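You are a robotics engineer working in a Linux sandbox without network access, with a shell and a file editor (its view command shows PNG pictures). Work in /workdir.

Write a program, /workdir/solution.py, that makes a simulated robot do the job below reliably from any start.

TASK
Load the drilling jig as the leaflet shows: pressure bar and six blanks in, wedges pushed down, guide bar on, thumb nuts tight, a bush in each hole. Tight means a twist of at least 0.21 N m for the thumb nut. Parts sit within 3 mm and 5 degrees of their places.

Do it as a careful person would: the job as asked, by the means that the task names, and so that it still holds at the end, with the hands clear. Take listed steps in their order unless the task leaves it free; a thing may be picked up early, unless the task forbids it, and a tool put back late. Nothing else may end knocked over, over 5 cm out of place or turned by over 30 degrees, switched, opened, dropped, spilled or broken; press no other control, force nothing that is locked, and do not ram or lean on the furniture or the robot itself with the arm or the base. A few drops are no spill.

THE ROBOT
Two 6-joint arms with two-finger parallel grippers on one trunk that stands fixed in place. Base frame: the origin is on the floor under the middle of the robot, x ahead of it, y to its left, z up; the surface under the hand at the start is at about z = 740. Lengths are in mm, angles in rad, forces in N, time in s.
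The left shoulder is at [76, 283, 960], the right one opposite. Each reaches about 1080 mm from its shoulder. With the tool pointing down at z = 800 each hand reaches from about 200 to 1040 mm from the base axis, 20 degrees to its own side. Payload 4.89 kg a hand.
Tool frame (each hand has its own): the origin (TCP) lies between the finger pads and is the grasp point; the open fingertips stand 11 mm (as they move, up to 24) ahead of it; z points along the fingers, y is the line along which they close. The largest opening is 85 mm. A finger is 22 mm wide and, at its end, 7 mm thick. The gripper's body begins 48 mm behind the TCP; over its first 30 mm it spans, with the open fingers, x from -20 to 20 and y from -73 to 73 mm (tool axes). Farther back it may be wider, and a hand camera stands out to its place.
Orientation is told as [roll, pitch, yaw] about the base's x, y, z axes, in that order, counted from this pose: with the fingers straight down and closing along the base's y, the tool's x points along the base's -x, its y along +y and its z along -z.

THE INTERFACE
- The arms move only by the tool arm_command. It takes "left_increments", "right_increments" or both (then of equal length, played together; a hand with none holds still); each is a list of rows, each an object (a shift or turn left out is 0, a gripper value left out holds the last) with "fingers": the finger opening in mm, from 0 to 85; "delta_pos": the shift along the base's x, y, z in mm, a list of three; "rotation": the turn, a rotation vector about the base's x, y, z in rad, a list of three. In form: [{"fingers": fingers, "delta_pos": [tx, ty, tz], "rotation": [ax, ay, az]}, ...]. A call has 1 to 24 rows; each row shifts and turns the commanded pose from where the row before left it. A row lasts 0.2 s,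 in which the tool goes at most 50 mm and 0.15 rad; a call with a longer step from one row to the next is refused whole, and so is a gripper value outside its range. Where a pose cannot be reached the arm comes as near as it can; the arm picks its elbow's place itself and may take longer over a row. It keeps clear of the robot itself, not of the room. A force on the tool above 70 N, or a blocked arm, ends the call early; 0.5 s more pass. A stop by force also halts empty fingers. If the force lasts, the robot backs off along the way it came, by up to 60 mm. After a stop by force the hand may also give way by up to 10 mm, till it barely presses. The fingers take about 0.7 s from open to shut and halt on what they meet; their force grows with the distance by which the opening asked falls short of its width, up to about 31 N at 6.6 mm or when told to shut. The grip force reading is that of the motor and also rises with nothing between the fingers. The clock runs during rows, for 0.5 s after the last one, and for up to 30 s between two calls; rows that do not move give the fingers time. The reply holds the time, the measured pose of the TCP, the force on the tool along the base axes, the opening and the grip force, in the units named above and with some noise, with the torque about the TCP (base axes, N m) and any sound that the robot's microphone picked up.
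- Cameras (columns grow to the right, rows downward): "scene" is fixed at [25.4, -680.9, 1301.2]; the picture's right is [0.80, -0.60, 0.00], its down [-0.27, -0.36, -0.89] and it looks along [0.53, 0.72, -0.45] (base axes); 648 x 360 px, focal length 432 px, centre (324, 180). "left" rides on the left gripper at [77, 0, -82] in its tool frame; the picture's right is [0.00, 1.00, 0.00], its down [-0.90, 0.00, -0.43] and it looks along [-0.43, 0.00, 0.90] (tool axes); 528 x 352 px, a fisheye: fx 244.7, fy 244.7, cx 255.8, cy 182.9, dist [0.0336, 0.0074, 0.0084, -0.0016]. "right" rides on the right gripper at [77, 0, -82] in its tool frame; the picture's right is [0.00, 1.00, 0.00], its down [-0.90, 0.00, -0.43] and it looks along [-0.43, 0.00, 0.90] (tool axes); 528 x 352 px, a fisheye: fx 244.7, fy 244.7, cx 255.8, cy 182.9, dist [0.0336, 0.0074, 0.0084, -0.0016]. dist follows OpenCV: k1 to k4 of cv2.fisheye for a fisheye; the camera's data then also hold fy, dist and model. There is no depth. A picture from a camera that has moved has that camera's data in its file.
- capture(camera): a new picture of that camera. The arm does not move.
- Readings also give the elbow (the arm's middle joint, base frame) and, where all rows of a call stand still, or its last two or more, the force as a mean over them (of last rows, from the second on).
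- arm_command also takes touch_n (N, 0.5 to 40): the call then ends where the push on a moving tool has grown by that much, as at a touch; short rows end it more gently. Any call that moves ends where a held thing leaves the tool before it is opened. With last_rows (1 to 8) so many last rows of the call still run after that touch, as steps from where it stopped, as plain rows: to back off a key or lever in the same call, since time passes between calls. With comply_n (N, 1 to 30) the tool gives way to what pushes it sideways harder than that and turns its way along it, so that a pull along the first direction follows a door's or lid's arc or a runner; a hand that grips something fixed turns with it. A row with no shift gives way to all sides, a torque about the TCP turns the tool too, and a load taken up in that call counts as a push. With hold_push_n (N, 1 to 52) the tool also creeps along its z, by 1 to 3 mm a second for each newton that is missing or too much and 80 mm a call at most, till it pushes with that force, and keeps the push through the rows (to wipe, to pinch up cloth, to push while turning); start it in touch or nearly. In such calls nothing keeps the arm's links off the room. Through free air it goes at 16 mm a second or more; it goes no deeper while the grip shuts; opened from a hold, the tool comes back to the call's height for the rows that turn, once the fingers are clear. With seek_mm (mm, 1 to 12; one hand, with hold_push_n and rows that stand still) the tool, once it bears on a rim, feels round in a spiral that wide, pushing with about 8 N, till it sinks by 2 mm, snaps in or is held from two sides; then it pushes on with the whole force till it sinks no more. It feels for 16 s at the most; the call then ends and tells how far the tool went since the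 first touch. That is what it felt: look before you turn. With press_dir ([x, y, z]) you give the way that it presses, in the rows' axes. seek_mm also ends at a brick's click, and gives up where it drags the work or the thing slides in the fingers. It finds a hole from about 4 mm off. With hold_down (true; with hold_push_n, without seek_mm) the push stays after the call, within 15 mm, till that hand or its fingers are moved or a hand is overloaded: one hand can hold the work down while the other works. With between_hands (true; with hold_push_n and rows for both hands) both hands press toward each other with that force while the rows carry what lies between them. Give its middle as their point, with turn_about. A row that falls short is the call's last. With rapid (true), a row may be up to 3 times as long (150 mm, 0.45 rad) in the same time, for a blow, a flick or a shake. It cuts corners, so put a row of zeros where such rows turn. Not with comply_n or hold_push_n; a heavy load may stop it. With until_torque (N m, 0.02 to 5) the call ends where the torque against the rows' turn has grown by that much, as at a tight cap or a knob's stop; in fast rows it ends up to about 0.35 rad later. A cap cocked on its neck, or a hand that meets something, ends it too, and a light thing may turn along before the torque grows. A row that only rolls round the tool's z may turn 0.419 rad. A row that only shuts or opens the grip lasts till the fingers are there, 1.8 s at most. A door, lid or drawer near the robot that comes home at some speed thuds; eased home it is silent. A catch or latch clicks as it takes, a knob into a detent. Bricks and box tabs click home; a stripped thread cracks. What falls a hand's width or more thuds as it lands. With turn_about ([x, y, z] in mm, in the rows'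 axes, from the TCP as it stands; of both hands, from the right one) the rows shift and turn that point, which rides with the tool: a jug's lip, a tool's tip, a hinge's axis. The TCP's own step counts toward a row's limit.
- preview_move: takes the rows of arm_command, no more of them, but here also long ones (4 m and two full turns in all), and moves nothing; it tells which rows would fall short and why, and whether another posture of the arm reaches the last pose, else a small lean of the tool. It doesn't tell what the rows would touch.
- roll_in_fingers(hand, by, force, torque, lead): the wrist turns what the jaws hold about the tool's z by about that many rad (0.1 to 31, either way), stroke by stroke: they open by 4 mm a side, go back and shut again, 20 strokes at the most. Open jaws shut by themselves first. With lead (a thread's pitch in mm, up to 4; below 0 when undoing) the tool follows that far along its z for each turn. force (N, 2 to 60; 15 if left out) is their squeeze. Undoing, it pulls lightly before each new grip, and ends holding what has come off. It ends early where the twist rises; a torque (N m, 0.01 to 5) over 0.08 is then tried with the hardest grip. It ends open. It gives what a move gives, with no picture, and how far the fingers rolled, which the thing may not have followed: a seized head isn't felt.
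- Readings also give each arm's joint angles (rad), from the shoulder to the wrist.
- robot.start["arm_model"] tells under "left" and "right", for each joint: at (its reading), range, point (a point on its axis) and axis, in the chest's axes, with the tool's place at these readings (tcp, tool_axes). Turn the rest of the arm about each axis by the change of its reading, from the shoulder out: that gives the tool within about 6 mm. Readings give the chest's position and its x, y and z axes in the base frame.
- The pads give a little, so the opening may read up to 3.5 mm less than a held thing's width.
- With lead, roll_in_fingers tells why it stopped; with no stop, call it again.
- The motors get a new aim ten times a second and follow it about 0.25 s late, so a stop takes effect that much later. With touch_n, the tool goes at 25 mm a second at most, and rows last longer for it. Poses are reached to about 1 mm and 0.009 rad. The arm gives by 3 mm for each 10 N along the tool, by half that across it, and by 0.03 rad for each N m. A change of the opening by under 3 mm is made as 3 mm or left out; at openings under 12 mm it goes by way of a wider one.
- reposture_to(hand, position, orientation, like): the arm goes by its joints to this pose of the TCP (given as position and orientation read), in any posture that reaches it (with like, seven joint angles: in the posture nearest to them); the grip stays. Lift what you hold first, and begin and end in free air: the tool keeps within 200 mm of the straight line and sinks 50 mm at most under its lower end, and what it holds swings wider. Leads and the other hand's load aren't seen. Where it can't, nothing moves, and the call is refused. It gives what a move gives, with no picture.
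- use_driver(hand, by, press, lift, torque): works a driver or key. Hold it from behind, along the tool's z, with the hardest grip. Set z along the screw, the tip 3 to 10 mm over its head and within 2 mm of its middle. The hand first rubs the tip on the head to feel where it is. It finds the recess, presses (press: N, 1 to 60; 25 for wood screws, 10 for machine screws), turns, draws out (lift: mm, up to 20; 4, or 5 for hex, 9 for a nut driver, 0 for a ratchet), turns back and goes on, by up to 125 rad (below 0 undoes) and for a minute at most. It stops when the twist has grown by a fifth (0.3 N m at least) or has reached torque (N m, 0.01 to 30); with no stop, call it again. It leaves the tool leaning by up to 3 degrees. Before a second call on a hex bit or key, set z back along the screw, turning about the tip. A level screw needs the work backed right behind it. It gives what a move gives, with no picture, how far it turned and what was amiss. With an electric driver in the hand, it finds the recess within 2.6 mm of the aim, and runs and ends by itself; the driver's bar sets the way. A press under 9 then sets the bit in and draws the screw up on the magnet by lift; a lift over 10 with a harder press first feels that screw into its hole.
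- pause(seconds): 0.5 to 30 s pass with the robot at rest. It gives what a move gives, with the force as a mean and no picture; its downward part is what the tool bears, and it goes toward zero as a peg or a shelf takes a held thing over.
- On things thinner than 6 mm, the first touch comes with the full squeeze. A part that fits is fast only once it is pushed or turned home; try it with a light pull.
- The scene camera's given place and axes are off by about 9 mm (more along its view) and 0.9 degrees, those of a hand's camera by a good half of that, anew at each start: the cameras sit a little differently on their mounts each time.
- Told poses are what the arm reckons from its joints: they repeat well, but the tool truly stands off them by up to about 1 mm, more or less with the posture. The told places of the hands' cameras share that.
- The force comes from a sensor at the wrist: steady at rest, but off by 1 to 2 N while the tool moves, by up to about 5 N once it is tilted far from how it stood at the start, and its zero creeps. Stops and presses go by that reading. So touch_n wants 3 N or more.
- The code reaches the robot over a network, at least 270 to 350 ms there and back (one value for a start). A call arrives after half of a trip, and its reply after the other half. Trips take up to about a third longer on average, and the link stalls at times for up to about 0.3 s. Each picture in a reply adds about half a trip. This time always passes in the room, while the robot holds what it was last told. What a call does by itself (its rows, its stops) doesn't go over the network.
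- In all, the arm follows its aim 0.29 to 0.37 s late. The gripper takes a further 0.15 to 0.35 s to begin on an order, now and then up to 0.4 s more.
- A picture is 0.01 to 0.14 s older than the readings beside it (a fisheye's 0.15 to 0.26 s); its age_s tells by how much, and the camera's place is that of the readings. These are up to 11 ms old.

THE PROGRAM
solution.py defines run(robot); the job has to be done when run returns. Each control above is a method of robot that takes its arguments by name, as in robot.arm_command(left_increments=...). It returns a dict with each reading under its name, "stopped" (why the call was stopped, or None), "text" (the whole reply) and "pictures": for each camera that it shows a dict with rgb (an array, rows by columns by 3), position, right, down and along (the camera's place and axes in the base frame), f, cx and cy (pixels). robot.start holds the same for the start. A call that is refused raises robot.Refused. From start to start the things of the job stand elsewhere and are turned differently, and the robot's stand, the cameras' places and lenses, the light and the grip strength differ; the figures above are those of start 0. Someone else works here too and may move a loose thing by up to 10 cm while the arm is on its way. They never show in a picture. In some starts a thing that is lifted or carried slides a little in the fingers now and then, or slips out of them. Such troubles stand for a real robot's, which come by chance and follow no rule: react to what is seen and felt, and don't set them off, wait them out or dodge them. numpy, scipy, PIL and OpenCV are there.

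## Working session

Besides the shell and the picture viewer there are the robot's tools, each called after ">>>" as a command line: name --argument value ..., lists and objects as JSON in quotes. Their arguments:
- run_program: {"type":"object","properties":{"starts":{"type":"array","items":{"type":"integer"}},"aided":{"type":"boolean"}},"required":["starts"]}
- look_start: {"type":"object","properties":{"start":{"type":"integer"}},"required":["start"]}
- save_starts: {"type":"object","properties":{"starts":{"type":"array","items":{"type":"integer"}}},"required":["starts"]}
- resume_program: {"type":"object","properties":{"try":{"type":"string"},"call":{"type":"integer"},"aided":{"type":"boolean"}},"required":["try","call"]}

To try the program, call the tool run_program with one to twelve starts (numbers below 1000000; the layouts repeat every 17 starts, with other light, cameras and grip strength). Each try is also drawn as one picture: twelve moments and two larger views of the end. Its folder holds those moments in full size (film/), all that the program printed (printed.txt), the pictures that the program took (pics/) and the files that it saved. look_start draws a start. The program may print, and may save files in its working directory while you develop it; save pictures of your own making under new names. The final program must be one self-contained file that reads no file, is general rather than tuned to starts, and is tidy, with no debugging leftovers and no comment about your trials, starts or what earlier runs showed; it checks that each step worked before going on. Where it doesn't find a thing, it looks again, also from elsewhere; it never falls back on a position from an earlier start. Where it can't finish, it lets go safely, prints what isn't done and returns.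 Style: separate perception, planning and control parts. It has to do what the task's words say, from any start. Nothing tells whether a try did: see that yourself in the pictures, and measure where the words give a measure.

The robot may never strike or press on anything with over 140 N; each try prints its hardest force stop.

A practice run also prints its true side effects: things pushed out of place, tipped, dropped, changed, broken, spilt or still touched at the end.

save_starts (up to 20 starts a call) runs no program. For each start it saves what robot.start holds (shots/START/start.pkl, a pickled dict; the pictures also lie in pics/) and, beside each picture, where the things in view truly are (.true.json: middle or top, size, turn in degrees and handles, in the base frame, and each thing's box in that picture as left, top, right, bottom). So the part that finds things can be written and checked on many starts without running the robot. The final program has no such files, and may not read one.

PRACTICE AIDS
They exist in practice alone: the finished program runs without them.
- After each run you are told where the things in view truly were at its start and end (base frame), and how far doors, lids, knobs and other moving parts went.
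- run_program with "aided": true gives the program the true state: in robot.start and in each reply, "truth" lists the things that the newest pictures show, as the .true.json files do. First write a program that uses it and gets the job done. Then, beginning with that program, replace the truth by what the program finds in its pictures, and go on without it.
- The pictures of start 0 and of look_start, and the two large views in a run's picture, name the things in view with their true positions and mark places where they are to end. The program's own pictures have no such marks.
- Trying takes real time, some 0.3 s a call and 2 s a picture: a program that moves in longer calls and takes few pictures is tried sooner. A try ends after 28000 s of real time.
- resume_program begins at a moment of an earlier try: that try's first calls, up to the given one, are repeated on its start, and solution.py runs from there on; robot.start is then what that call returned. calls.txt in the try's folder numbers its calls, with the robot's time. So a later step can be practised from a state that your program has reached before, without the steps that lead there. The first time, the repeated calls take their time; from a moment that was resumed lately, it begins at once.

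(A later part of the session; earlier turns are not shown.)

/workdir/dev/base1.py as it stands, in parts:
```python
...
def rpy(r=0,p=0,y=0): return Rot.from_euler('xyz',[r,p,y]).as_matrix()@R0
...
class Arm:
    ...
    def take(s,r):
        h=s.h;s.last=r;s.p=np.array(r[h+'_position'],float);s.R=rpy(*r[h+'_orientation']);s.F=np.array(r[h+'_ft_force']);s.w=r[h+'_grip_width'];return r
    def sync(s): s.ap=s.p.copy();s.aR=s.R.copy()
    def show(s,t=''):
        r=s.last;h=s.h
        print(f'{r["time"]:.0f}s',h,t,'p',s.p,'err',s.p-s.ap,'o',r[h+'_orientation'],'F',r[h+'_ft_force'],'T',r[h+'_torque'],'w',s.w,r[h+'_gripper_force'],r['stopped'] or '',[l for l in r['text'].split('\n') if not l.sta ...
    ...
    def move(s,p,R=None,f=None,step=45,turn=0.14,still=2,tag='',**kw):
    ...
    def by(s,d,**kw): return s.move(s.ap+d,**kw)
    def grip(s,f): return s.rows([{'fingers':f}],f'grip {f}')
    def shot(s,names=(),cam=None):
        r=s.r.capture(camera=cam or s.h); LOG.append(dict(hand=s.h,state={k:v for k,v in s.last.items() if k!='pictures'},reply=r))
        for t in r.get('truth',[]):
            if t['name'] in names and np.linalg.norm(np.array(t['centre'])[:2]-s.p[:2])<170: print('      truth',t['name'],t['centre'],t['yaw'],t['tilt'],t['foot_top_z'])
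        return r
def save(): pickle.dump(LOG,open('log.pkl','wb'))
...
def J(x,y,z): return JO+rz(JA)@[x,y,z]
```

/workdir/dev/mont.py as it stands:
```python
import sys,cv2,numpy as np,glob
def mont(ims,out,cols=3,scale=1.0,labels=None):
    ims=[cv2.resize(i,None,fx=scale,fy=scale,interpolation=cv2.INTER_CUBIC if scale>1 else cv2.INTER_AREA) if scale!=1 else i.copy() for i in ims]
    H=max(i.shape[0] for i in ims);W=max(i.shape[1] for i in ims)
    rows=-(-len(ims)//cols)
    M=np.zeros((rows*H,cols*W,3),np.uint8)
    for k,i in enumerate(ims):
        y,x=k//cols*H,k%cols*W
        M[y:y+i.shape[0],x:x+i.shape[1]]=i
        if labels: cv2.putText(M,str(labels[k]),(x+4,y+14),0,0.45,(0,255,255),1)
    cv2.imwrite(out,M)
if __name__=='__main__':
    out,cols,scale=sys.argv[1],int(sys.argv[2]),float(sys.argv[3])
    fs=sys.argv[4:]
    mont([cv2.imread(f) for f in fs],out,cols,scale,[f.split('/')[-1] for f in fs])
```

>>> resume_program --try "009_start0" --call 191 --aided true

```text
start 0: the program ran to its end; ended at 704 s after 100 calls; force stops 0; side effects: none; picture: runs/012_start0/film.png
truly, at the start (base frame, mm): pressure bar middle [468.0, 87.0, 765.0], turned 129.0 degrees; guide bar middle [622.0, -196.0, 748.0], turned -4.0 degrees; slat blank middle [474.0, 284.0, 806.0], turned -88.0 degrees; slat blank middle [522.0, 286.0, 806.0], turned -88.0 degrees; slat blank middle [570.0, 288.0, 806.0], turned -88.0 degrees; slat blank middle [618.0, 290.0, 806.0], turned -88.0 degrees; slat blank middle [572.0, 232.0, 806.0], turned -88.0 degrees; slat blank middle [620.0, 234.0, 806.0], turned -88.0 degrees; clamping wedge middle [476.0, 228.0, 786.0], turned -88.0 degrees; clamping wedge middle [524.0, 230.0, 786.0], turned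 -88.0 degrees; drill bush middle [439.0, -156.0, 753.0], turned 138.0 degrees; drill bush middle [489.0, -317.0, 753.0], turned -161.0 degrees; drill bush middle [448.0, -48.0, 753.0], turned -61.0 degrees; drill bush middle [471.0, -99.0, 753.0], turned -25.0 degrees; drill bush middle [722.0, 66.0, 753.0], turned -86.0 degrees; drill bush middle [762.0, -309.0, 753.0], turned -112.0 degrees
truly, at the end (base frame, mm): pressure bar middle [617.0, 20.0, 785.0], turned 90.0 degrees; guide bar middle [638.0, 20.0, 888.0], turned -90.0 degrees; slat blank middle [638.0, -65.0, 820.0], turned -90.0 degrees; slat blank middle [638.0, -31.0, 820.0], turned -90.0 degrees; slat blank middle [638.0, 3.0, 820.0], turned -90.0 degrees; slat blank middle [638.0, 37.0, 820.0], turned -90.0 degrees; slat blank middle [638.0, 105.0, 820.0], turned -90.0 degrees; slat blank middle [638.0, 71.0, 820.0], turned -90.0 degrees; clamping wedge middle [603.0, -31.0, 806.0], turned -90.0 degrees; clamping wedge middle [603.0, 71.0, 806.0], turned -90.0 degrees; drill bush middle [639.0, 127.0, 905.0], turned 164.0 degrees; drill bush middle [638.0, 72.0, 903.0], turned -162.0 degrees; drill bush middle [637.0, 37.0, 894.0], turned -58.0 degrees; drill bush middle [638.0, 4.0, 894.0], turned -27.0 degrees; drill bush middle [722.0, 66.0, 753.0], turned -86.0 degrees; drill bush middle [638.0, -31.0, 903.0], turned -112.0 degrees
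. ] o [0.0, 0.0, -1.571] F [-1.2, -1.1, 1.3] T [0.15, -0.11, 0.03] w 18.0 31.1 stopped in row 4 (right hand): the force on the tool changed by as much as was asked; the commanded pose now lies on the row's line, as far along as the tool got []
694s right  p [635.1 -31.6 935.9] err [-0.1  0.1  0. ] o [-0.002, -0.002, -1.571] F [-1.1, -1.0, 0.3] T [0.17, -0.17, 0.02] w 18.0 30.8  []
      truth drill bush [639.0, 127.0, 905.0] 164.0 77 [890.0, 920.0]
      truth drill bush [638.0, 72.0, 903.0] -162.0 4 [890.0, 917.0]
      truth drill bush [637.0, 37.0, 894.0] -58.0 0 [881.0, 907.0]
      truth drill bush [638.0, 4.0, 894.0] -27.0 0 [881.0, 907.0]
      truth drill bush [722.0, 66.0, 753.0] -86.0 0 [740.0, 766.0]
      truth drill bush [635.0, -32.0, 910.0] -112.0 0 [896.0, 923.0]
699s right seek p [637.5 -30.6 929. ] err [0. 0. 0.] o [0.005, 0.007, -1.571] F [0.0, -0.1, 2.7] T [0.06, -0.04, 0.01] w 18.0 30.9 stopped in row 5 (right hand): it sank and bears again, or is held from two sides; the commanded pose is now the measured one ['the right tool went since the first touch: [2.4, 0.9, -6.9]']
[1.047, -4.887]
the right tool went since the first touch: [2.4, 0.9, -6.9]
chest position: [-0.0, 0.1, 960.0]
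chest axes: [[1.0, 0.0, 0.0], [0.0, 1.0, 0.0], [0.0, 0.0, 1.0]]
stopped in row 5 (right hand): it sank and bears again, or is held from two sides; the commanded pose is now the measured one
      truth drill bush [639.0, 127.0, 905.0] 164.0 77 [890.0, 920.0]
      truth drill bush [638.0, 72.0, 903.0] -162.0 4 [890.0, 917.0]
      truth drill bush [637.0, 37.0, 894.0] -58.0 0 [881.0, 907.0]
      truth drill bush [638.0, 4.0, 894.0] -27.0 0 [881.0, 907.0]
      truth drill bush [722.0, 66.0, 753.0] -86.0 0 [740.0, 766.0]
      truth drill bush [638.0, -31.0, 903.0] -112.0 1 [889.0, 916.0]
701s right grip 26 p [637.5 -30.6 929. ] err [0. 0. 0.] o [0.005, 0.007, -1.571] F [-0.4, -0.2, 1.5] T [0.05, -0.07, 0.01] w 26.4 0.0  []
703s right  p [637.6 -30.7 998.7] err [ 0.1 -0.1 -0.3] o [0.005, 0.007, -1.571] F [-0.4, -0.5, 0.8] T [0.11, -0.07, -0.01] w 26.4 0.0  []
      truth drill bush [639.0, 127.0, 905.0] 164.0 77 [890.0, 920.0]
      truth drill bush [638.0, 72.0, 903.0] -162.0 4 [890.0, 917.0]
      truth drill bush [637.0, 37.0, 894.0] -58.0 0 [881.0, 907.0]
      truth drill bush [638.0, 4.0, 894.0] -27.0 0 [881.0, 907.0]
      truth drill bush [722.0, 66.0, 753.0] -86.0 0 [740.0, 766.0]
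      truth drill bush [638.0, -31.0, 903.0] -112.0 1 [889.0, 916.0]
```

```bash
cd /workdir; grep -n -A60 -e '----' runs/012_start0/printed.txt | grep -v 'right  p.*1000\.\|999\.' | cut -c1-330 | grep -v 'T \[.*w 29.* 0.[01]  \[\]' | head -120
```

```text
2:---- bush 0 (0, 0)
5-534s right  p [ 439.5 -155.9  779.8] err [ 0.5  0.1 -0.2] o [-0.004, -0.002, -1.569] F [-0.7, -0.2, 1.1] T [0.04, -0.12, 0.02] w 29.7 0.2  []
6-536s right grip 0 p [ 439.5 -155.9  780. ] err [0.5 0.1 0. ] o [-0.004, -0.002, -1.569] F [-0.5, -0.5, 1.2] T [0.08, -0.11, 0.03] w 18.0 30.2  []
7-538s right  p [ 439.  -155.6  830.5] err [0.  0.4 0.5] o [-0.004, -0.002, -1.569] F [-0.4, 0.1, -0.2] T [0.0, -0.04, 0.01] w 18.0 30.6  []
8-      truth drill bush [439.0, -156.0, 804.0] 138.0 1 [791.0, 817.0]
9-      truth drill bush [489.0, -317.0, 753.0] -161.0 0 [740.0, 766.0]
10-      truth drill bush [448.0, -48.0, 753.0] -61.0 0 [740.0, 766.0]
11-      truth drill bush [471.0, -99.0, 753.0] -25.0 0 [740.0, 766.0]
14-546s right  p [638.2 104.  942.9] err [ 0.  -0.3  0.5] o [-0.001, 0.002, -1.569] F [0.2, -0.8, 1.0] T [0.11, 0.04, 0.03] w 18.0 30.4  []
15-      truth drill bush [638.0, 103.0, 916.0] 138.0 1 [903.0, 929.0]
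16-      truth drill bush [722.0, 66.0, 753.0] -86.0 0 [740.0, 766.0]
17-550s right down p [637.9 104.8 921.5] err [-0.3  0.5  0. ] o [0.0, 0.002, -1.569] F [0.8, 0.5, 2.2] T [0.03, 0.07, 0.03] w 18.0 31.1 stopped in row 9 (right hand): the force on the tool changed by as much as was asked; the commanded pose now lies on the row's line, as far along as the tool got []
18-551s right  p [637.9 104.8 921.5] err [-0.3  0.5  0. ] o [-0.001, 0.002, -1.569] F [0.2, 0.1, 1.5] T [0.04, 0.01, 0.03] w 18.0 30.7  []
19-      truth drill bush [638.0, 104.0, 895.0] 138.0 0 [881.0, 908.0]
20-      truth drill bush [722.0, 66.0, 753.0] -86.0 0 [740.0, 766.0]
21-553s right grip 26 p [638.7 104.1 921.4] err [ 0.5 -0.2 -0.1] o [-0.001, 0.002, -1.569] F [-0.2, 0.7, 1.2] T [-0.09, -0.02, 0.01] w 26.4 0.0  []
22-555s right  p [638.1 104.1 991.5] err [-0.1 -0.2  0. ] o [-0.001, 0.002, -1.569] F [0.4, -0.4, 1.0] T [0.07, 0.05, 0.01] w 26.4 0.1  []
23-      truth drill bush [638.0, 104.0, 894.0] 139.0 0 [881.0, 907.0]
24-      truth drill bush [722.0, 66.0, 753.0] -86.0 0 [740.0, 766.0]
25:---- bush 1 (0.8, 0)
27-561s right  p [ 488.9 -317.1  829.5] err [-0.1 -0.1 -0.5] o [0.0, 0.002, -1.569] F [-0.7, -0.2, 1.7] T [0.05, -0.09, 0.01] w 30.4 0.2  []
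28-563s right  p [ 488.9 -317.   779.1] err [-0.1  0.  -0.9] o [-0.001, 0.002, -1.569] F [0.0, -0.3, 1.5] T [0.06, 0.01, 0.02] w 30.4 0.0  []
29-566s right grip 0 p [ 488.9 -317.   779.2] err [-0.1  0.  -0.8] o [0.0, 0.002, -1.569] F [0.2, -0.1, 1.4] T [0.04, 0.01, 0.02] w 18.0 31.3  []
30-568s right  p [ 488.7 -317.   829.3] err [-0.3  0.  -0.7] o [0.0, 0.002, -1.569] F [-0.1, -0.5, 0.4] T [0.09, -0.02, -0.01] w 18.0 30.6  []
31-      truth drill bush [489.0, -317.0, 803.0] -161.0 0 [790.0, 816.0]
33-574s right  p [637.4  69.4 998.9] err [-0.8 -0.1 -1.1] o [-0.001, 0.002, -1.569] F [-0.5, -0.4, 0.5] T [0.07, -0.07, 0.01] w 18.0 31.0  []
34-576s right  p [638.2  69.3 941.6] err [ 0.  -0.2 -0.8] o [-0.001, 0.002, -1.569] F [0.5, 0.5, 1.6] T [-0.06, 0.08, 0.02] w 18.0 30.4  []
35-      truth drill bush [638.0, 104.0, 894.0] 139.0 0 [881.0, 907.0]
36-      truth drill bush [638.0, 69.0, 915.0] -161.0 0 [902.0, 928.0]
37-      truth drill bush [722.0, 66.0, 753.0] -86.0 0 [740.0, 766.0]
38-578s right down p [638.1  69.6 931.2] err [-0.1  0.1  0. ] o [0.0, 0.002, -1.569] F [0.3, 0.1, -0.3] T [0.14, -0.12, 0.03] w 18.0 30.9 stopped in row 6 (right hand): the force on the tool changed by as much as was asked; the commanded pose now lies on the row's line, as far along as the tool got []
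39-580s right  p [638.1  69.7 931.2] err [-0.1  0.2  0. ] o [0.0, 0.002, -1.569] F [0.5, 0.0, -1.6] T [0.11, -0.04, 0.02] w 18.0 30.6  []
40-      truth drill bush [638.0, 104.0, 894.0] 139.0 0 [881.0, 907.0]
41-      truth drill bush [638.0, 70.0, 905.0] -161.0 0 [892.0, 918.0]
42-      truth drill bush [722.0, 66.0, 753.0] -86.0 0 [740.0, 766.0]
43-588s right seek p [639.   71.4 929.4] err [0. 0. 0.] o [-0.012, -0.005, -1.569] F [-0.6, 0.4, 0.8] T [0.01, -0.06, 0.01] w 18.0 30.9 stopped in row 5 (right hand): it sank and bears again, or is held from two sides; the commanded pose is now the measured one ['the right tool went since the first touch: [0.7, 1.5, -1.2]']
44-]
45-the right tool went since the first touch: [0.7, 1.5, -1.2]
46-chest position: [-0.0, 0.1, 960.0]
47-chest axes: [[1.0, 0.0001, 0.0001], [-0.0001, 1.0, 0.0], [-0.0001, 0.0, 1.0]]
48-stopped in row 5 (right hand): it sank and bears again, or is held from two sides; the commanded pose is now the measured one
49-      truth drill bush [638.0, 104.0, 894.0] 139.0 0 [881.0, 907.0]
50-      truth drill bush [639.0, 71.0, 903.0] -162.0 4 [890.0, 917.0]
51-      truth drill bush [722.0, 66.0, 753.0] -86.0 0 [740.0, 766.0]
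52-590s right grip 26 p [639.   71.3 929.4] err [ 0.  -0.1  0. ] o [-0.012, -0.005, -1.569] F [-0.6, -0.1, 1.6] T [0.03, -0.1, 0.01] w 26.4 0.0  []
54-      truth drill bush [638.0, 104.0, 894.0] 139.0 0 [881.0, 907.0]
55-      truth drill bush [639.0, 71.0, 903.0] -162.0 4 [890.0, 917.0]
56-      truth drill bush [722.0, 66.0, 753.0] -86.0 0 [740.0, 766.0]
57:---- bush 2 (0, 1.3)
59-597s right  p [448.6 -48.4 829.3] err [ 0.6 -0.4 -0.7] o [0.002, -0.002, -1.569] F [-0.8, -0.8, 1.3] T [0.13, -0.12, 0.03] w 30.4 0.1  []
60-599s right  p [449.1 -47.8 779.7] err [ 1.1  0.2 -0.3] o [0.002, -0.002, -1.569] F [-0.1, -0.4, 1.2] T [0.08, -0.02, 0.01] w 30.4 0.0  []
61-601s right grip 0 p [449.1 -47.8 779.8] err [ 1.1  0.2 -0.2] o [0.002, -0.002, -1.569] F [-0.5, -0.5, 1.7] T [0.08, -0.04, 0.01] w 18.0 31.1  []
62-604s right  p [448.5 -48.1 829.8] err [ 0.5 -0.1 -0.2] o [0.002, -0.002, -1.569] F [-0.9, 0.2, 0.5] T [0.0, -0.12, 0.0] w 18.0 30.6  []
63-      truth drill bush [448.0, -48.0, 803.0] -61.0 3 [789.0, 817.0]
64-      truth drill bush [471.0, -99.0, 753.0] -25.0 0 [740.0, 766.0]
67-611s right  p [640.2  36.2 941.9] err [ 0.7 -0.1 -0.5] o [0.002, -0.002, -1.569] F [-0.4, -0.3, 1.1] T [0.06, -0.08, 0.04] w 18.0 30.9  []
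68-      truth drill bush [638.0, 104.0, 894.0] 139.0 0 [881.0, 907.0]
69-      truth drill bush [639.0, 71.0, 903.0] -162.0 4 [890.0, 917.0]
70-      truth drill bush [640.0, 36.0, 915.0] -61.0 3 [902.0, 929.0]
71-      truth drill bush [722.0, 66.0, 753.0] -86.0 0 [740.0, 766.0]
72-613s right down p [639.5  36.5 934.2] err [-0.   0.2  0. ] o [0.002, -0.002, -1.569] F [-0.9, -0.4, 1.0] T [0.08, -0.07, 0.0] w 18.0 31.0 stopped in row 6 (right hand): the force on the tool changed by as much as was asked; the commanded pose now lies on the row's line, as far along as the tool got []
73-615s right  p [639.5  36.6 934.4] err [-0.   0.3  0.2] o [0.002, -0.002, -1.569] F [-0.7, -0.8, 1.1] T [0.13, -0.1, 0.01] w 18.0 30.5  []
74-      truth drill bush [638.0, 104.0, 894.0] 139.0 0 [881.0, 907.0]
75-      truth drill bush [639.0, 71.0, 903.0] -162.0 4 [890.0, 917.0]
76-      truth drill bush [639.0, 36.0, 908.0] -61.0 3 [894.0, 921.0]
77-      truth drill bush [722.0, 66.0, 753.0] -86.0 0 [740.0, 766.0]
78-634s right seek p [637.1  37.2 920.9] err [0. 0. 0.] o [0.003, -0.002, -1.539] F [5.4, 5.1, 5.8] T [0.07, -0.26, 0.0] w 17.6 30.9  ['the right tool went since the first touch: [-1.6, 0.7, -0.3]']
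79-281, 1.929, 1.574, 2.028]
80-right_elbow: [283.0, -294.0, 1299.0]
81-right joints allow a turn about the tool's z of: [0.873, -5.061]
82-the right tool went since the first touch: [-1.6, 0.7, -0.3]
83-chest position: [0.1, 0.2, 960.0]
84-chest axes: [[1.0, 0.0, -0.0001], [0.0, 1.0, -0.0001], [0.0001, 0.0001, 1.0]]
85-      truth drill bush [639.0, 122.0, 899.0] 146.0 38 [881.0, 917.0]
86-      truth drill bush [638.0, 72.0, 903.0] -162.0 4 [890.0, 917.0]
87-      truth drill bush [637.0, 37.0, 895.0] -58.0 0 [882.0, 908.0]
88-      truth drill bush [722.0, 66.0, 753.0] -86.0 0 [740.0, 766.0]
89-636s right grip 26 p [637.1  37.2 920.9] err [0. 0. 0.] o [0.003, -0.002, -1.539] F [-0.7, 0.7, 1.1] T [-0.08, -0.1, 0.01] w 26.4 0.0  []
90-638s right  p [634.8  35.2 987.4] err [-2.3 -2.  -3.5] o [-0.002, -0.008, -1.539] F [-0.7, -0.1, 0.9] T [0.03, -0.1, -0.01] w 26.4 0.0  []
91-      truth drill bush [639.0, 127.0, 905.0] 164.0 77 [890.0, 920.0]
92-      truth drill bush [638.0, 72.0, 903.0] -162.0 4 [890.0, 917.0]
93-      truth drill bush [637.0, 37.0, 894.0] -58.0 0 [881.0, 907.0]
94-      truth drill bush [722.0, 66.0, 753.0] -86.0 0 [740.0, 766.0]
95:---- bush 3 (-2, 0)
97-643s right  p [ 469.1 -100.4  826.3] err [-1.9 -1.4 -3.7] o [-0.01, -0.009, -1.569] F [0.5, -0.1, 0.8] T [0.04, 0.05, 0.02] w 29.7 0.2  []
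99-647s right grip 0 p [ 468.9 -100.5  776. ] err [-2.1 -1.5 -4. ] o [-0.011, -0.009, -1.578] F [-0.6, 0.5, 1.7] T [-0.05, -0.1, 0.02] w 18.0 30.8  []
100-650s right  p [ 468.7 -100.6  826.1] err [-2.3 -1.6 -3.9] o [-0.011, -0.009, -1.578] F [-0.5, -0.8, -0.1] T [0.12, -0.09, 0.0] w 18.0 30.5  []
101-      truth drill bush [469.0, -99.0, 803.0] -26.0 0 [790.0, 816.0]
102-652s right  p [ 468.9 -100.2  996.4] err [-2.1 -1.2 -3.6] o [-0.011, -0.009, -1.578] F [0.1, -0.4, 1.5] T [0.08, 0.01, -0.01] w 18.0 30.6  []
103-655s right  p [635.8   3.  996.1] err [-2.4 -1.3 -3.9] o [-0.009, -0.007, -1.578] F [-0.8, -0.5, 0.1] T [0.08, -0.11, 0.0] w 18.0 30.7  []
104-657s right  p [636.1   3.2 938.4] err [-2.1 -1.1 -4. ] o [-0.011, -0.009, -1.578] F [0.1, 0.3, 1.6] T [-0.02, 0.0, 0.02] w 18.0 31.5  []
105-      truth drill bush [639.0, 127.0, 905.0] 164.0 77 [890.0, 920.0]
106-      truth drill bush [638.0, 72.0, 903.0] -162.0 4 [890.0, 917.0]
107-      truth drill bush [637.0, 37.0, 894.0] -58.0 0 [881.0, 907.0]
108-      truth drill bush [636.0, 5.0, 916.0] -26.0 0 [903.0, 929.0]
109-      truth drill bush [722.0, 66.0, 753.0] -86.0 0 [740.0, 766.0]
110-659s right down p [635.6   3.  932.4] err [-2.6 -1.3  0. ] o [-0.011, -0.007, -1.578] F [0.4, -0.2, 1.8] T [0.08, -0.01, 0.01] w 18.0 30.8 stopped in row 5 (right hand): the force on the tool changed by as much as was asked; the commanded pose now lies on the row's line, as far along as the tool got []
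111-660s right  p [635.6   3.1 932.4] err [-2.6 -1.2  0. ] o [-0.011, -0.009, -1.578] F [-0.5, -0.3, 1.5] T [0.06, -0.06, 0.02] w 18.0 30.7  []
112-      truth drill bush [639.0, 127.0, 905.0] 164.0 77 [890.0, 920.0]
113-      truth drill bush [638.0, 72.0, 903.0] -162.0 4 [890.0, 917.0]
114-      truth drill bush [637.0, 37.0, 894.0] -58.0 0 [881.0, 907.0]
115-      truth drill bush [636.0, 5.0, 909.0] -26.0 0 [896.0, 923.0]
116-      truth drill bush [722.0, 66.0, 753.0] -86.0 0 [740.0, 766.0]
117-666s right seek p [637.6   1.7 920.9] err [0. 0. 0.] o [0.002, -0.009, -1.571] F [-0.3, -0.4, 1.8] T [0.04, -0.04, 0.02] w 18.0 30.5 stopped in row 5 (right hand): it sank and bears again, or is held from two sides; the commanded pose is now the measured one ['the right tool went since the first touch: [1.9, -1.2, -11.3]']
118-.047, -5.061]
119-the right tool went since the first touch: [1.9, -1.2, -11.3]
120-chest position: [-0.0, 0.1, 960.0]
121-chest axes: [[1.0, 0.0, 0.0], [0.0, 1.0, 0.0], [0.0, 0.0, 1.0]]
122-stopped in row 5 (right hand): it sank and bears again, or is held from two sides; the commanded pose is now the measured one
123-      truth drill bush [639.0, 127.0, 905.0] 164.0 77 [890.0, 920.0]
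124-      truth drill bush [638.0, 72.0, 903.0] -162.0 4 [890.0, 917.0]
125-      truth drill bush [637.0, 37.0, 894.0] -58.0 0 [881.0, 907.0]
126-      truth drill bush [638.0, 4.0, 898.0] -26.0 0 [885.0, 911.0]
127-      truth drill bush [722.0, 66.0, 753.0] -86.0 0 [740.0, 766.0]
128-668s right grip 26 p [637.6   1.8 920.9] err [0.  0.1 0. ] o [0.002, -0.009, -1.571] F [-0.3, 0.2, 0.6] T [0.0, -0.06, 0.02] w 26.4 0.1  []
129-670s right  p [637.2   1.7 991.1] err [-0.4  0.   0.2] o [0.002, -0.009, -1.571] F [-0.2, -0.4, 1.4] T [0.08, -0.04, -0.01] w 26.4 0.0  []
130-      truth drill bush [639.0, 127.0, 905.0] 164.0 77 [890.0, 920.0]
131-      truth drill bush [638.0, 72.0, 903.0] -162.0 4 [890.0, 917.0]
132-      truth drill bush [637.0, 37.0, 894.0] -58.0 0 [881.0, 907.0]
133-      truth drill bush [638.0, 4.0, 894.0] -27.0 0 [881.0, 907.0]
```

```bash
cd /workdir/runs/012_start0/pics; ls *.png | tr '\n' ' '; python3 /workdir/dev/mont.py /workdir/v/a.png 4 0.9 $(ls *.png | sed -n '3,22p')
```

```text
243_right.png 245_right.png 248_right.png 252_right.png 256_right.png 259_right.png 262_right.png 264_right.png 267_right.png 271_right.png 275_right.png 277_right.png 280_right.png 283_right.png 285_right.png 288_right.png 293_right.png 296_right.png 298_right.png 301_right.png 305_right.png 307_right.png 310_right.png 314_right.png 317_right.png 319_right.png 322_right.png 325_right.png 328_right.png 331_right.png 335_right.png 338_right.png 340_right.png 343_right.png 
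```

View /workdir/v/a.png

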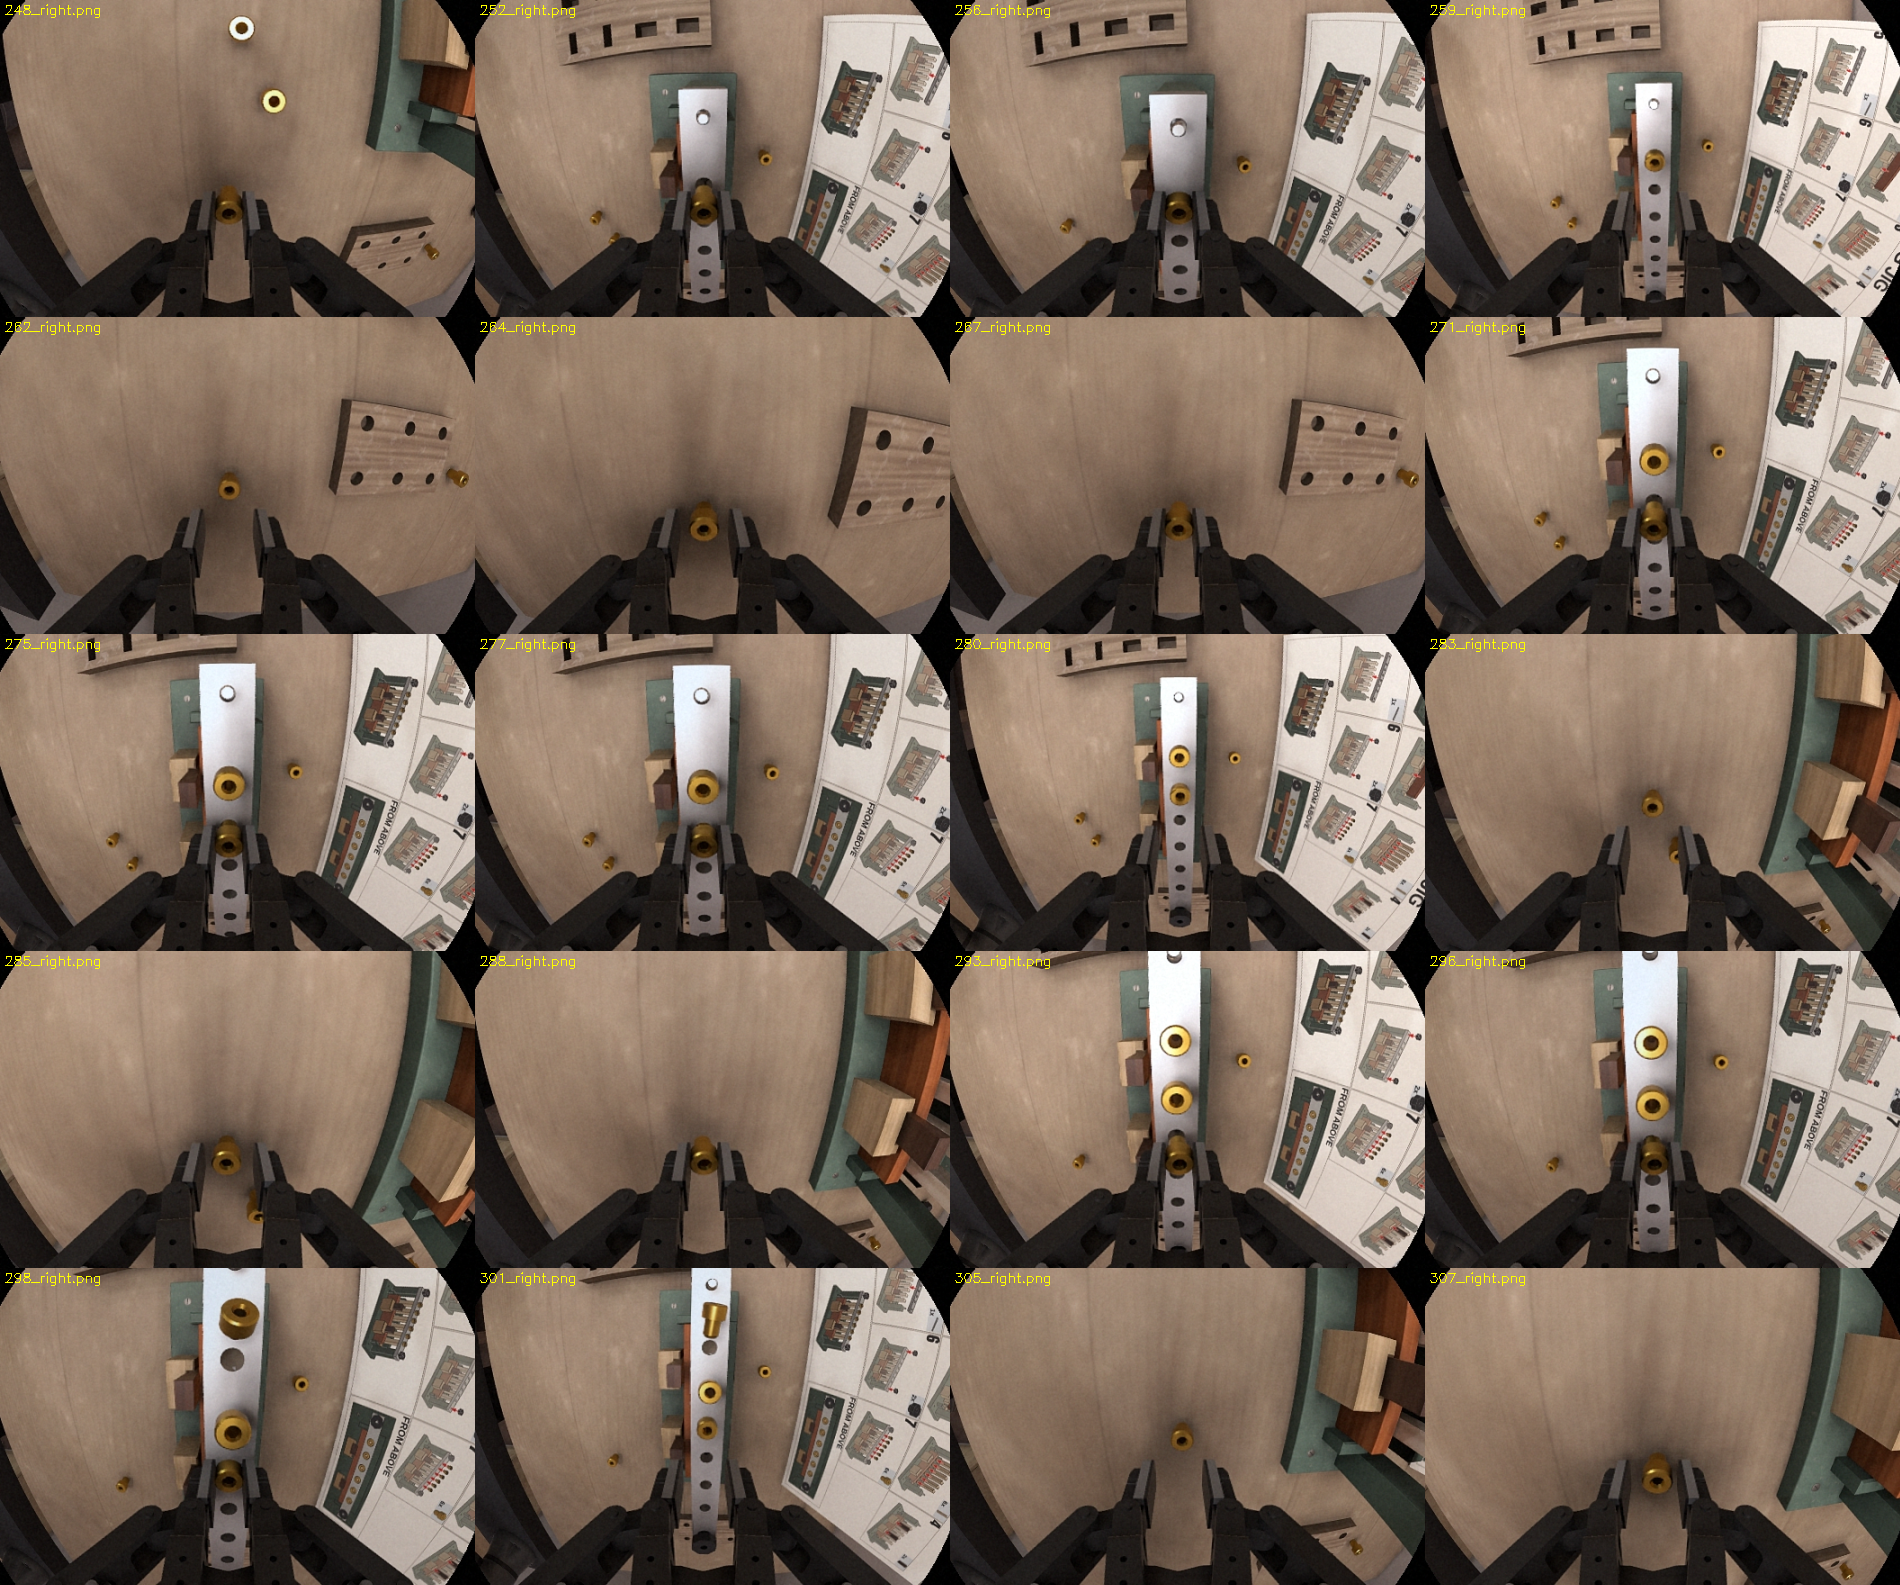

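```bash
cd /workdir; tail -3 runs/012_start0/calls.txt; cat > dev/ex9.py <<'EOF'
def run(robot):
    r=robot.arm_command(left_increments=[{'delta_pos':[0,0,0]}]); robot.start=r
    R=Arm(robot,'right');L=Arm(robot,'left')
    for u in(51,-51):
        R.move(J(u,0,230),rpy(0,0,-np.pi/2),f=0); R.shot()
        R.move(J(u,0,160+24),step=3,touch_n=3,still=0,tag='down')
        for k in range(14):
            R.by([0,0,-1],still=1)
            if R.F[2]>22: break
        R.by([0,0,30]); R.shot(['drill bush'])
    save()
EOF
cat dev/base1.py dev/ex9.py > solution.py
```

```text
289 701.3 s arm_command
290 703.1 s arm_command
291 703.4 s capture
```

>>> resume_program --try "012_start0" --call 290 --aided true

```text
start 0: the program ran to its end; ended at 763 s after 37 calls; force stops 0; side effects: none; picture: runs/013_start0/film.png
truly, at the start (base frame, mm): pressure bar middle [468.0, 87.0, 765.0], turned 129.0 degrees; guide bar middle [622.0, -196.0, 748.0], turned -4.0 degrees; slat blank middle [474.0, 284.0, 806.0], turned -88.0 degrees; slat blank middle [522.0, 286.0, 806.0], turned -88.0 degrees; slat blank middle [570.0, 288.0, 806.0], turned -88.0 degrees; slat blank middle [618.0, 290.0, 806.0], turned -88.0 degrees; slat blank middle [572.0, 232.0, 806.0], turned -88.0 degrees; slat blank middle [620.0, 234.0, 806.0], turned -88.0 degrees; clamping wedge middle [476.0, 228.0, 786.0], turned -88.0 degrees; clamping wedge middle [524.0, 230.0, 786.0], turned -88.0 degrees; drill bush middle [439.0, -156.0, 753.0], turned 138.0 degrees; drill bush middle [489.0, -317.0, 753.0], turned -161.0 degrees; drill bush middle [448.0, -48.0, 753.0], turned -61.0 degrees; drill bush middle [471.0, -99.0, 753.0], turned -25.0 degrees; drill bush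 middle [722.0, 66.0, 753.0], turned -86.0 degrees; drill bush middle [762.0, -309.0, 753.0], turned -112.0 degrees
truly, at the end (base frame, mm): pressure bar middle [617.0, 20.0, 785.0], turned 90.0 degrees; guide bar middle [638.0, 19.0, 888.0], turned -90.0 degrees; slat blank middle [638.0, -65.0, 820.0], turned -90.0 degrees; slat blank middle [638.0, -31.0, 820.0], turned -90.0 degrees; slat blank middle [638.0, 3.0, 820.0], turned -90.0 degrees; slat blank middle [638.0, 37.0, 820.0], turned -90.0 degrees; slat blank middle [638.0, 105.0, 820.0], turned -90.0 degrees; slat blank middle [638.0, 71.0, 820.0], turned -90.0 degrees; clamping wedge middle [603.0, -31.0, 806.0], turned -90.0 degrees; clamping wedge middle [603.0, 71.0, 806.0], turned -90.0 degrees; drill bush middle [638.0, 104.0, 894.0], turned 139.0 degrees; drill bush middle [638.0, 71.0, 900.0], turned -164.0 degrees; drill bush middle [638.0, 37.0, 894.0], turned -57.0 degrees; drill bush middle [639.0, 2.0, 904.0], turned -25.0 degrees; drill bush middle [722.0, 66.0, 753.0], turned -86.0 degrees; drill bush middle [765.0, -310.0, 753.0], turned -112.0 degrees
 -0.003, -1.572] F [-0.2, -0.2, 2.7] T [0.06, 0.0, 0.01] w 0.0 25.0 stopped in row 13 (right hand): the force on the tool changed by as much as was asked; the commanded pose now lies on the row's line, as far along as the tool got []
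744s right  p [638.3  69.9 938.9] err [ 0.1 -0.4  0.9] o [0.002, -0.003, -1.572] F [-0.1, -0.2, 4.6] T [0.03, -0.02, 0.0] w 0.0 24.9  []
745s right  p [638.3  69.9 938.9] err [ 0.1 -0.4  1.9] o [0.002, -0.003, -1.572] F [-0.4, -0.6, 6.4] T [0.04, 0.0, 0.02] w 0.0 20.9  []
747s right  p [638.3  69.9 938.9] err [ 0.1 -0.4  2.9] o [0.002, -0.003, -1.572] F [-0.6, -1.1, 8.4] T [0.07, 0.03, 0.01] w 0.0 21.1  []
748s right  p [638.3  69.9 938.8] err [ 0.1 -0.4  3.8] o [0.004, -0.003, -1.572] F [-0.9, -1.3, 10.5] T [0.06, 0.05, 0.01] w 0.0 20.3  []
750s right  p [638.3  69.9 938.8] err [ 0.1 -0.4  4.8] o [0.004, -0.003, -1.572] F [-1.1, -1.3, 12.1] T [0.02, 0.08, 0.0] w 0.0 20.7  []
751s right  p [638.3  69.9 938.8] err [ 0.1 -0.4  5.8] o [0.004, -0.003, -1.572] F [-1.7, -1.8, 14.0] T [0.03, 0.03, 0.0] w 0.0 20.9  []
752s right  p [638.4  69.7 938.7] err [ 0.2 -0.6  6.7] o [0.004, -0.003, -1.572] F [-1.7, -2.1, 15.6] T [-0.02, 0.08, 0.01] w 0.0 21.3  []
754s right  p [638.3  69.3 938.5] err [ 0.1 -1.   7.5] o [0.004, -0.005, -1.571] F [-2.3, -3.6, 17.5] T [-0.04, 0.1, 0.03] w 0.0 21.3  []
755s right  p [638.3  69.3 938.4] err [ 0.1 -1.   8.4] o [0.004, -0.007, -1.573] F [-2.3, -5.7, 18.2] T [-0.07, 0.11, 0.01] w 0.0 20.6  []
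756s right  p [638.4  69.4 938.3] err [ 0.2 -0.9  9.3] o [0.004, -0.007, -1.573] F [-2.1, -5.5, 20.1] T [-0.13, 0.16, 0.02] w 0.0 20.9  []
758s right  p [638.5  68.9 937.6] err [ 0.3 -1.4  9.6] o [0.004, -0.009, -1.573] F [-3.1, -7.0, 21.5] T [-0.17, 0.1, 0.02] w 0.0 21.4  []
759s right  p [638.6  68.7 937.4] err [ 0.4 -1.6 10.4] o [0.005, -0.007, -1.573] F [-2.9, -6.4, 21.7] T [-0.13, 0.13, 0.01] w 0.0 20.6  []
761s right  p [638.6  68.7 937.4] err [ 0.4 -1.6 11.4] o [0.005, -0.007, -1.573] F [-3.6, -6.4, 24.3] T [-0.1, 0.11, 0.01] w 0.0 21.3  []
762s right  p [638.5  70.3 955.5] err [ 0.3  0.  -0.5] o [0.002, -0.003, -1.573] F [-1.0, 0.0, 1.0] T [0.03, -0.14, -0.02] w 0.0 25.0  []
      truth drill bush [638.0, 104.0, 894.0] 139.0 0 [881.0, 907.0]
      truth drill bush [638.0, 71.0, 900.0] -164.0 1 [887.0, 914.0]
      truth drill bush [638.0, 37.0, 894.0] -57.0 0 [881.0, 907.0]
      truth drill bush [639.0, 2.0, 904.0] -25.0 3 [890.0, 918.0]
      truth drill bush [722.0, 66.0, 753.0] -86.0 0 [740.0, 766.0]
```

```bash
cd /workdir; cat > dev/ex10.py <<'EOF'
def run(robot):
    r=robot.arm_command(left_increments=[{'delta_pos':[0,0,0]}]); robot.start=r
    R=Arm(robot,'right');L=Arm(robot,'left')
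    R.by([0,0,120])
    n=np.array([857,-242,0.]); a=np.radians(86.5)
    R.move(n+[0,0,1050],rpy(0,0,a),f=46); R.move(n+[0,0,830]); R.shot(['thumb nut']); R.shot(cam='scene')
    R.move(n+[0,0,768.8],step=20,touch_n=8); R.shot(['thumb nut']); R.grip(0); R.shot(['thumb nut'])
    R.by([0,0,280]); 
    R.move(J(-135.1,0,300),rpy(0,0,0)); R.move(J(-135.1,0,165+28.8+10),step=20); R.shot(['thumb nut'])
    R.move(J(-135.1,0,150+28.8),step=3,touch_n=5,still=0,tag='down'); R.shot(['thumb nut'])
    for k in range(5):
        r=R.take(robot.roll_in_fingers(hand='right',by=31,force=15,lead=1.25,torque=0.37)); R.sync(); R.show('roll'); R.shot()
        if r['stopped']: break
    R.by([0,0,80])
    n=np.array([489,-317,0.])
    R.move(n+[0,0,1000],rpy(0,0,-np.pi/2),f=30); R.move(n+[0,0,830]); R.shot()
    R.move(n+[0,0,740+17+24],step=20); R.shot(); R.grip(0)
    R.by([0,0,50],step=15); R.shot(['drill bush']); R.by([0,0,170])
    R.move(J(17,0,260),rpy(0,0,-np.pi/2)); R.move(J(17,0,156.4+41+6),step=20); R.shot(['drill bush'])
    print('small steps')
    for d in [(0.3,0),(0.3,0),(0.3,0),(0.3,0),(0.3,0),(-0.3,0),(-0.3,0),(-0.3,0),(-0.3,0),(-0.3,0),(0,.3),(0,.3),(0,.3),(0,.3),(0,.3),(0,-.3),(0,-.3),(0,-.3),(0,-.3),(0,-.3)]:
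        R.by([*d,0],still=1,tag=str(d))
    save()
EOF
cat dev/base1.py dev/ex10.py > solution.py
```

```text
(no output)
```

>>> resume_program --try "009_start0" --call 191

```text
start 0: the program ran to its end; ended at 772 s after 55 calls; force stops 0; side effects: dj bush2 is still touched; picture: runs/014_start0/film.png
truly, at the start (base frame, mm): pressure bar middle [468.0, 87.0, 765.0], turned 129.0 degrees; guide bar middle [622.0, -196.0, 748.0], turned -4.0 degrees; slat blank middle [474.0, 284.0, 806.0], turned -88.0 degrees; slat blank middle [522.0, 286.0, 806.0], turned -88.0 degrees; slat blank middle [570.0, 288.0, 806.0], turned -88.0 degrees; slat blank middle [618.0, 290.0, 806.0], turned -88.0 degrees; slat blank middle [572.0, 232.0, 806.0], turned -88.0 degrees; slat blank middle [620.0, 234.0, 806.0], turned -88.0 degrees; clamping wedge middle [476.0, 228.0, 786.0], turned -88.0 degrees; clamping wedge middle [524.0, 230.0, 786.0], turned -88.0 degrees; drill bush middle [439.0, -156.0, 753.0], turned 138.0 degrees; drill bush middle [489.0, -317.0, 753.0], turned -161.0 degrees; drill bush middle [448.0, -48.0, 753.0], turned -61.0 degrees; drill bush middle [471.0, -99.0, 753.0], turned -25.0 degrees; drill bush middle [722.0, 66.0, 753.0], turned -86.0 degrees; drill bush middle [762.0, -309.0, 753.0], turned -112.0 degrees
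truly, at the end (base frame, mm): pressure bar middle [617.0, 20.0, 785.0], turned 90.0 degrees; guide bar middle [638.0, 19.0, 888.0], turned -90.0 degrees; slat blank middle [638.0, -65.0, 820.0], turned -90.0 degrees; slat blank middle [638.0, -31.0, 820.0], turned -90.0 degrees; slat blank middle [638.0, 3.0, 820.0], turned -90.0 degrees; slat blank middle [638.0, 37.0, 820.0], turned -90.0 degrees; slat blank middle [638.0, 105.0, 820.0], turned -90.0 degrees; slat blank middle [638.0, 71.0, 820.0], turned -90.0 degrees; clamping wedge middle [603.0, -31.0, 806.0], turned -90.0 degrees; clamping wedge middle [603.0, 71.0, 806.0], turned -90.0 degrees; drill bush middle [439.0, -156.0, 753.0], turned 138.0 degrees; drill bush middle [638.0, 3.0, 915.0], turned -161.0 degrees; drill bush middle [448.0, -48.0, 753.0], turned -61.0 degrees; drill bush middle [471.0, -99.0, 753.0], turned -25.0 degrees; drill bush middle [722.0, 66.0, 753.0], turned -86.0 degrees; drill bush middle [762.0, -309.0, 753.0], turned -112.0 degrees
8  []
750s right (0.3, 0) p [639.3   1.5 943.7] err [-0.1 -0.8  0.3] o [-0.002, -0.002, -1.571] F [-0.8, 0.6, 1.1] T [-0.06, -0.12, 0.01] w 18.0 30.9  []
752s right (0.3, 0) p [639.7   2.4 943.9] err [0.  0.1 0.5] o [-0.002, -0.002, -1.571] F [-0.9, -0.2, 0.8] T [0.05, -0.14, -0.01] w 18.0 30.7  []
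753s right (-0.3, 0) p [639.7   2.4 944. ] err [0.3 0.1 0.6] o [-0.002, -0.002, -1.571] F [-1.1, 0.0, 0.7] T [0.01, -0.16, 0.0] w 18.0 31.2  []
754s right (-0.3, 0) p [639.3   1.9 943.9] err [ 0.2 -0.4  0.5] o [-0.002, -0.002, -1.571] F [-0.7, 0.3, 0.6] T [-0.02, -0.1, 0.0] w 18.0 30.9  []
756s right (-0.3, 0) p [639.2   1.9 943.8] err [ 0.4 -0.4  0.4] o [-0.002, -0.002, -1.571] F [-0.9, 0.1, 0.4] T [0.0, -0.13, -0.01] w 18.0 31.2  []
757s right (-0.3, 0) p [639.2   1.9 943.8] err [ 0.7 -0.4  0.4] o [-0.002, -0.002, -1.571] F [-0.8, 0.1, 0.7] T [0.0, -0.13, -0.01] w 18.0 30.8  []
758s right (-0.3, 0) p [637.9   1.7 943.8] err [-0.3 -0.6  0.4] o [-0.002, -0.002, -1.571] F [-0.4, 0.6, 0.4] T [-0.07, -0.04, 0.0] w 18.0 31.0  []
760s right (0, 0.3) p [638.3   2.6 943.3] err [ 0.1  0.  -0.1] o [-0.002, -0.002, -1.571] F [-0.7, 0.4, 0.2] T [-0.04, -0.1, 0.0] w 18.0 31.2  []
761s right (0, 0.3) p [638.4   2.5 943.4] err [ 0.2 -0.4  0. ] o [-0.002, -0.002, -1.571] F [-0.6, 0.2, 0.1] T [-0.01, -0.09, -0.01] w 18.0 30.9  []
762s right (0, 0.3) p [638.4   2.5 943.4] err [ 0.2 -0.7  0. ] o [-0.002, -0.002, -1.571] F [-0.1, 0.0, 0.2] T [0.02, -0.02, 0.0] w 18.0 30.5  []
764s right (0, 0.3) p [638.4   2.5 943.4] err [ 0.2 -1.   0. ] o [-0.002, -0.002, -1.571] F [-0.4, 0.3, 0.3] T [-0.01, -0.07, 0.0] w 18.0 31.0  []
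765s right (0, 0.3) p [638.5   3.5 943.3] err [ 0.3 -0.3 -0.1] o [-0.002, -0.002, -1.571] F [-0.5, 0.0, 0.7] T [0.02, -0.08, 0.0] w 18.0 30.5  []
767s right (0, -0.3) p [638.5   3.5 943.4] err [0.3 0.  0. ] o [-0.002, -0.002, -1.571] F [0.1, -0.5, 0.4] T [0.08, 0.0, 0.0] w 18.0 30.8  []
768s right (0, -0.3) p [638.5   3.5 943.4] err [0.3 0.3 0. ] o [-0.002, -0.002, -1.571] F [-0.1, -0.3, 0.6] T [0.05, -0.03, -0.01] w 18.0 31.0  []
769s right (0, -0.3) p [638.6   2.1 943.5] err [ 0.4 -0.8  0.1] o [-0.002, -0.002, -1.571] F [-0.8, 0.1, 0.5] T [0.0, -0.13, 0.0] w 18.0 30.4  []
771s right (0, -0.3) p [638.5   2.1 943.4] err [ 0.3 -0.5  0. ] o [-0.002, -0.002, -1.571] F [-0.5, 0.1, 0.7] T [-0.01, -0.09, 0.0] w 18.0 31.3  []
772s right (0, -0.3) p [638.5   2.1 943.4] err [ 0.3 -0.2  0. ] o [-0.002, -0.002, -1.571] F [-0.8, -0.1, 0.5] T [0.02, -0.13, 0.0] w 18.0 30.5  []
```

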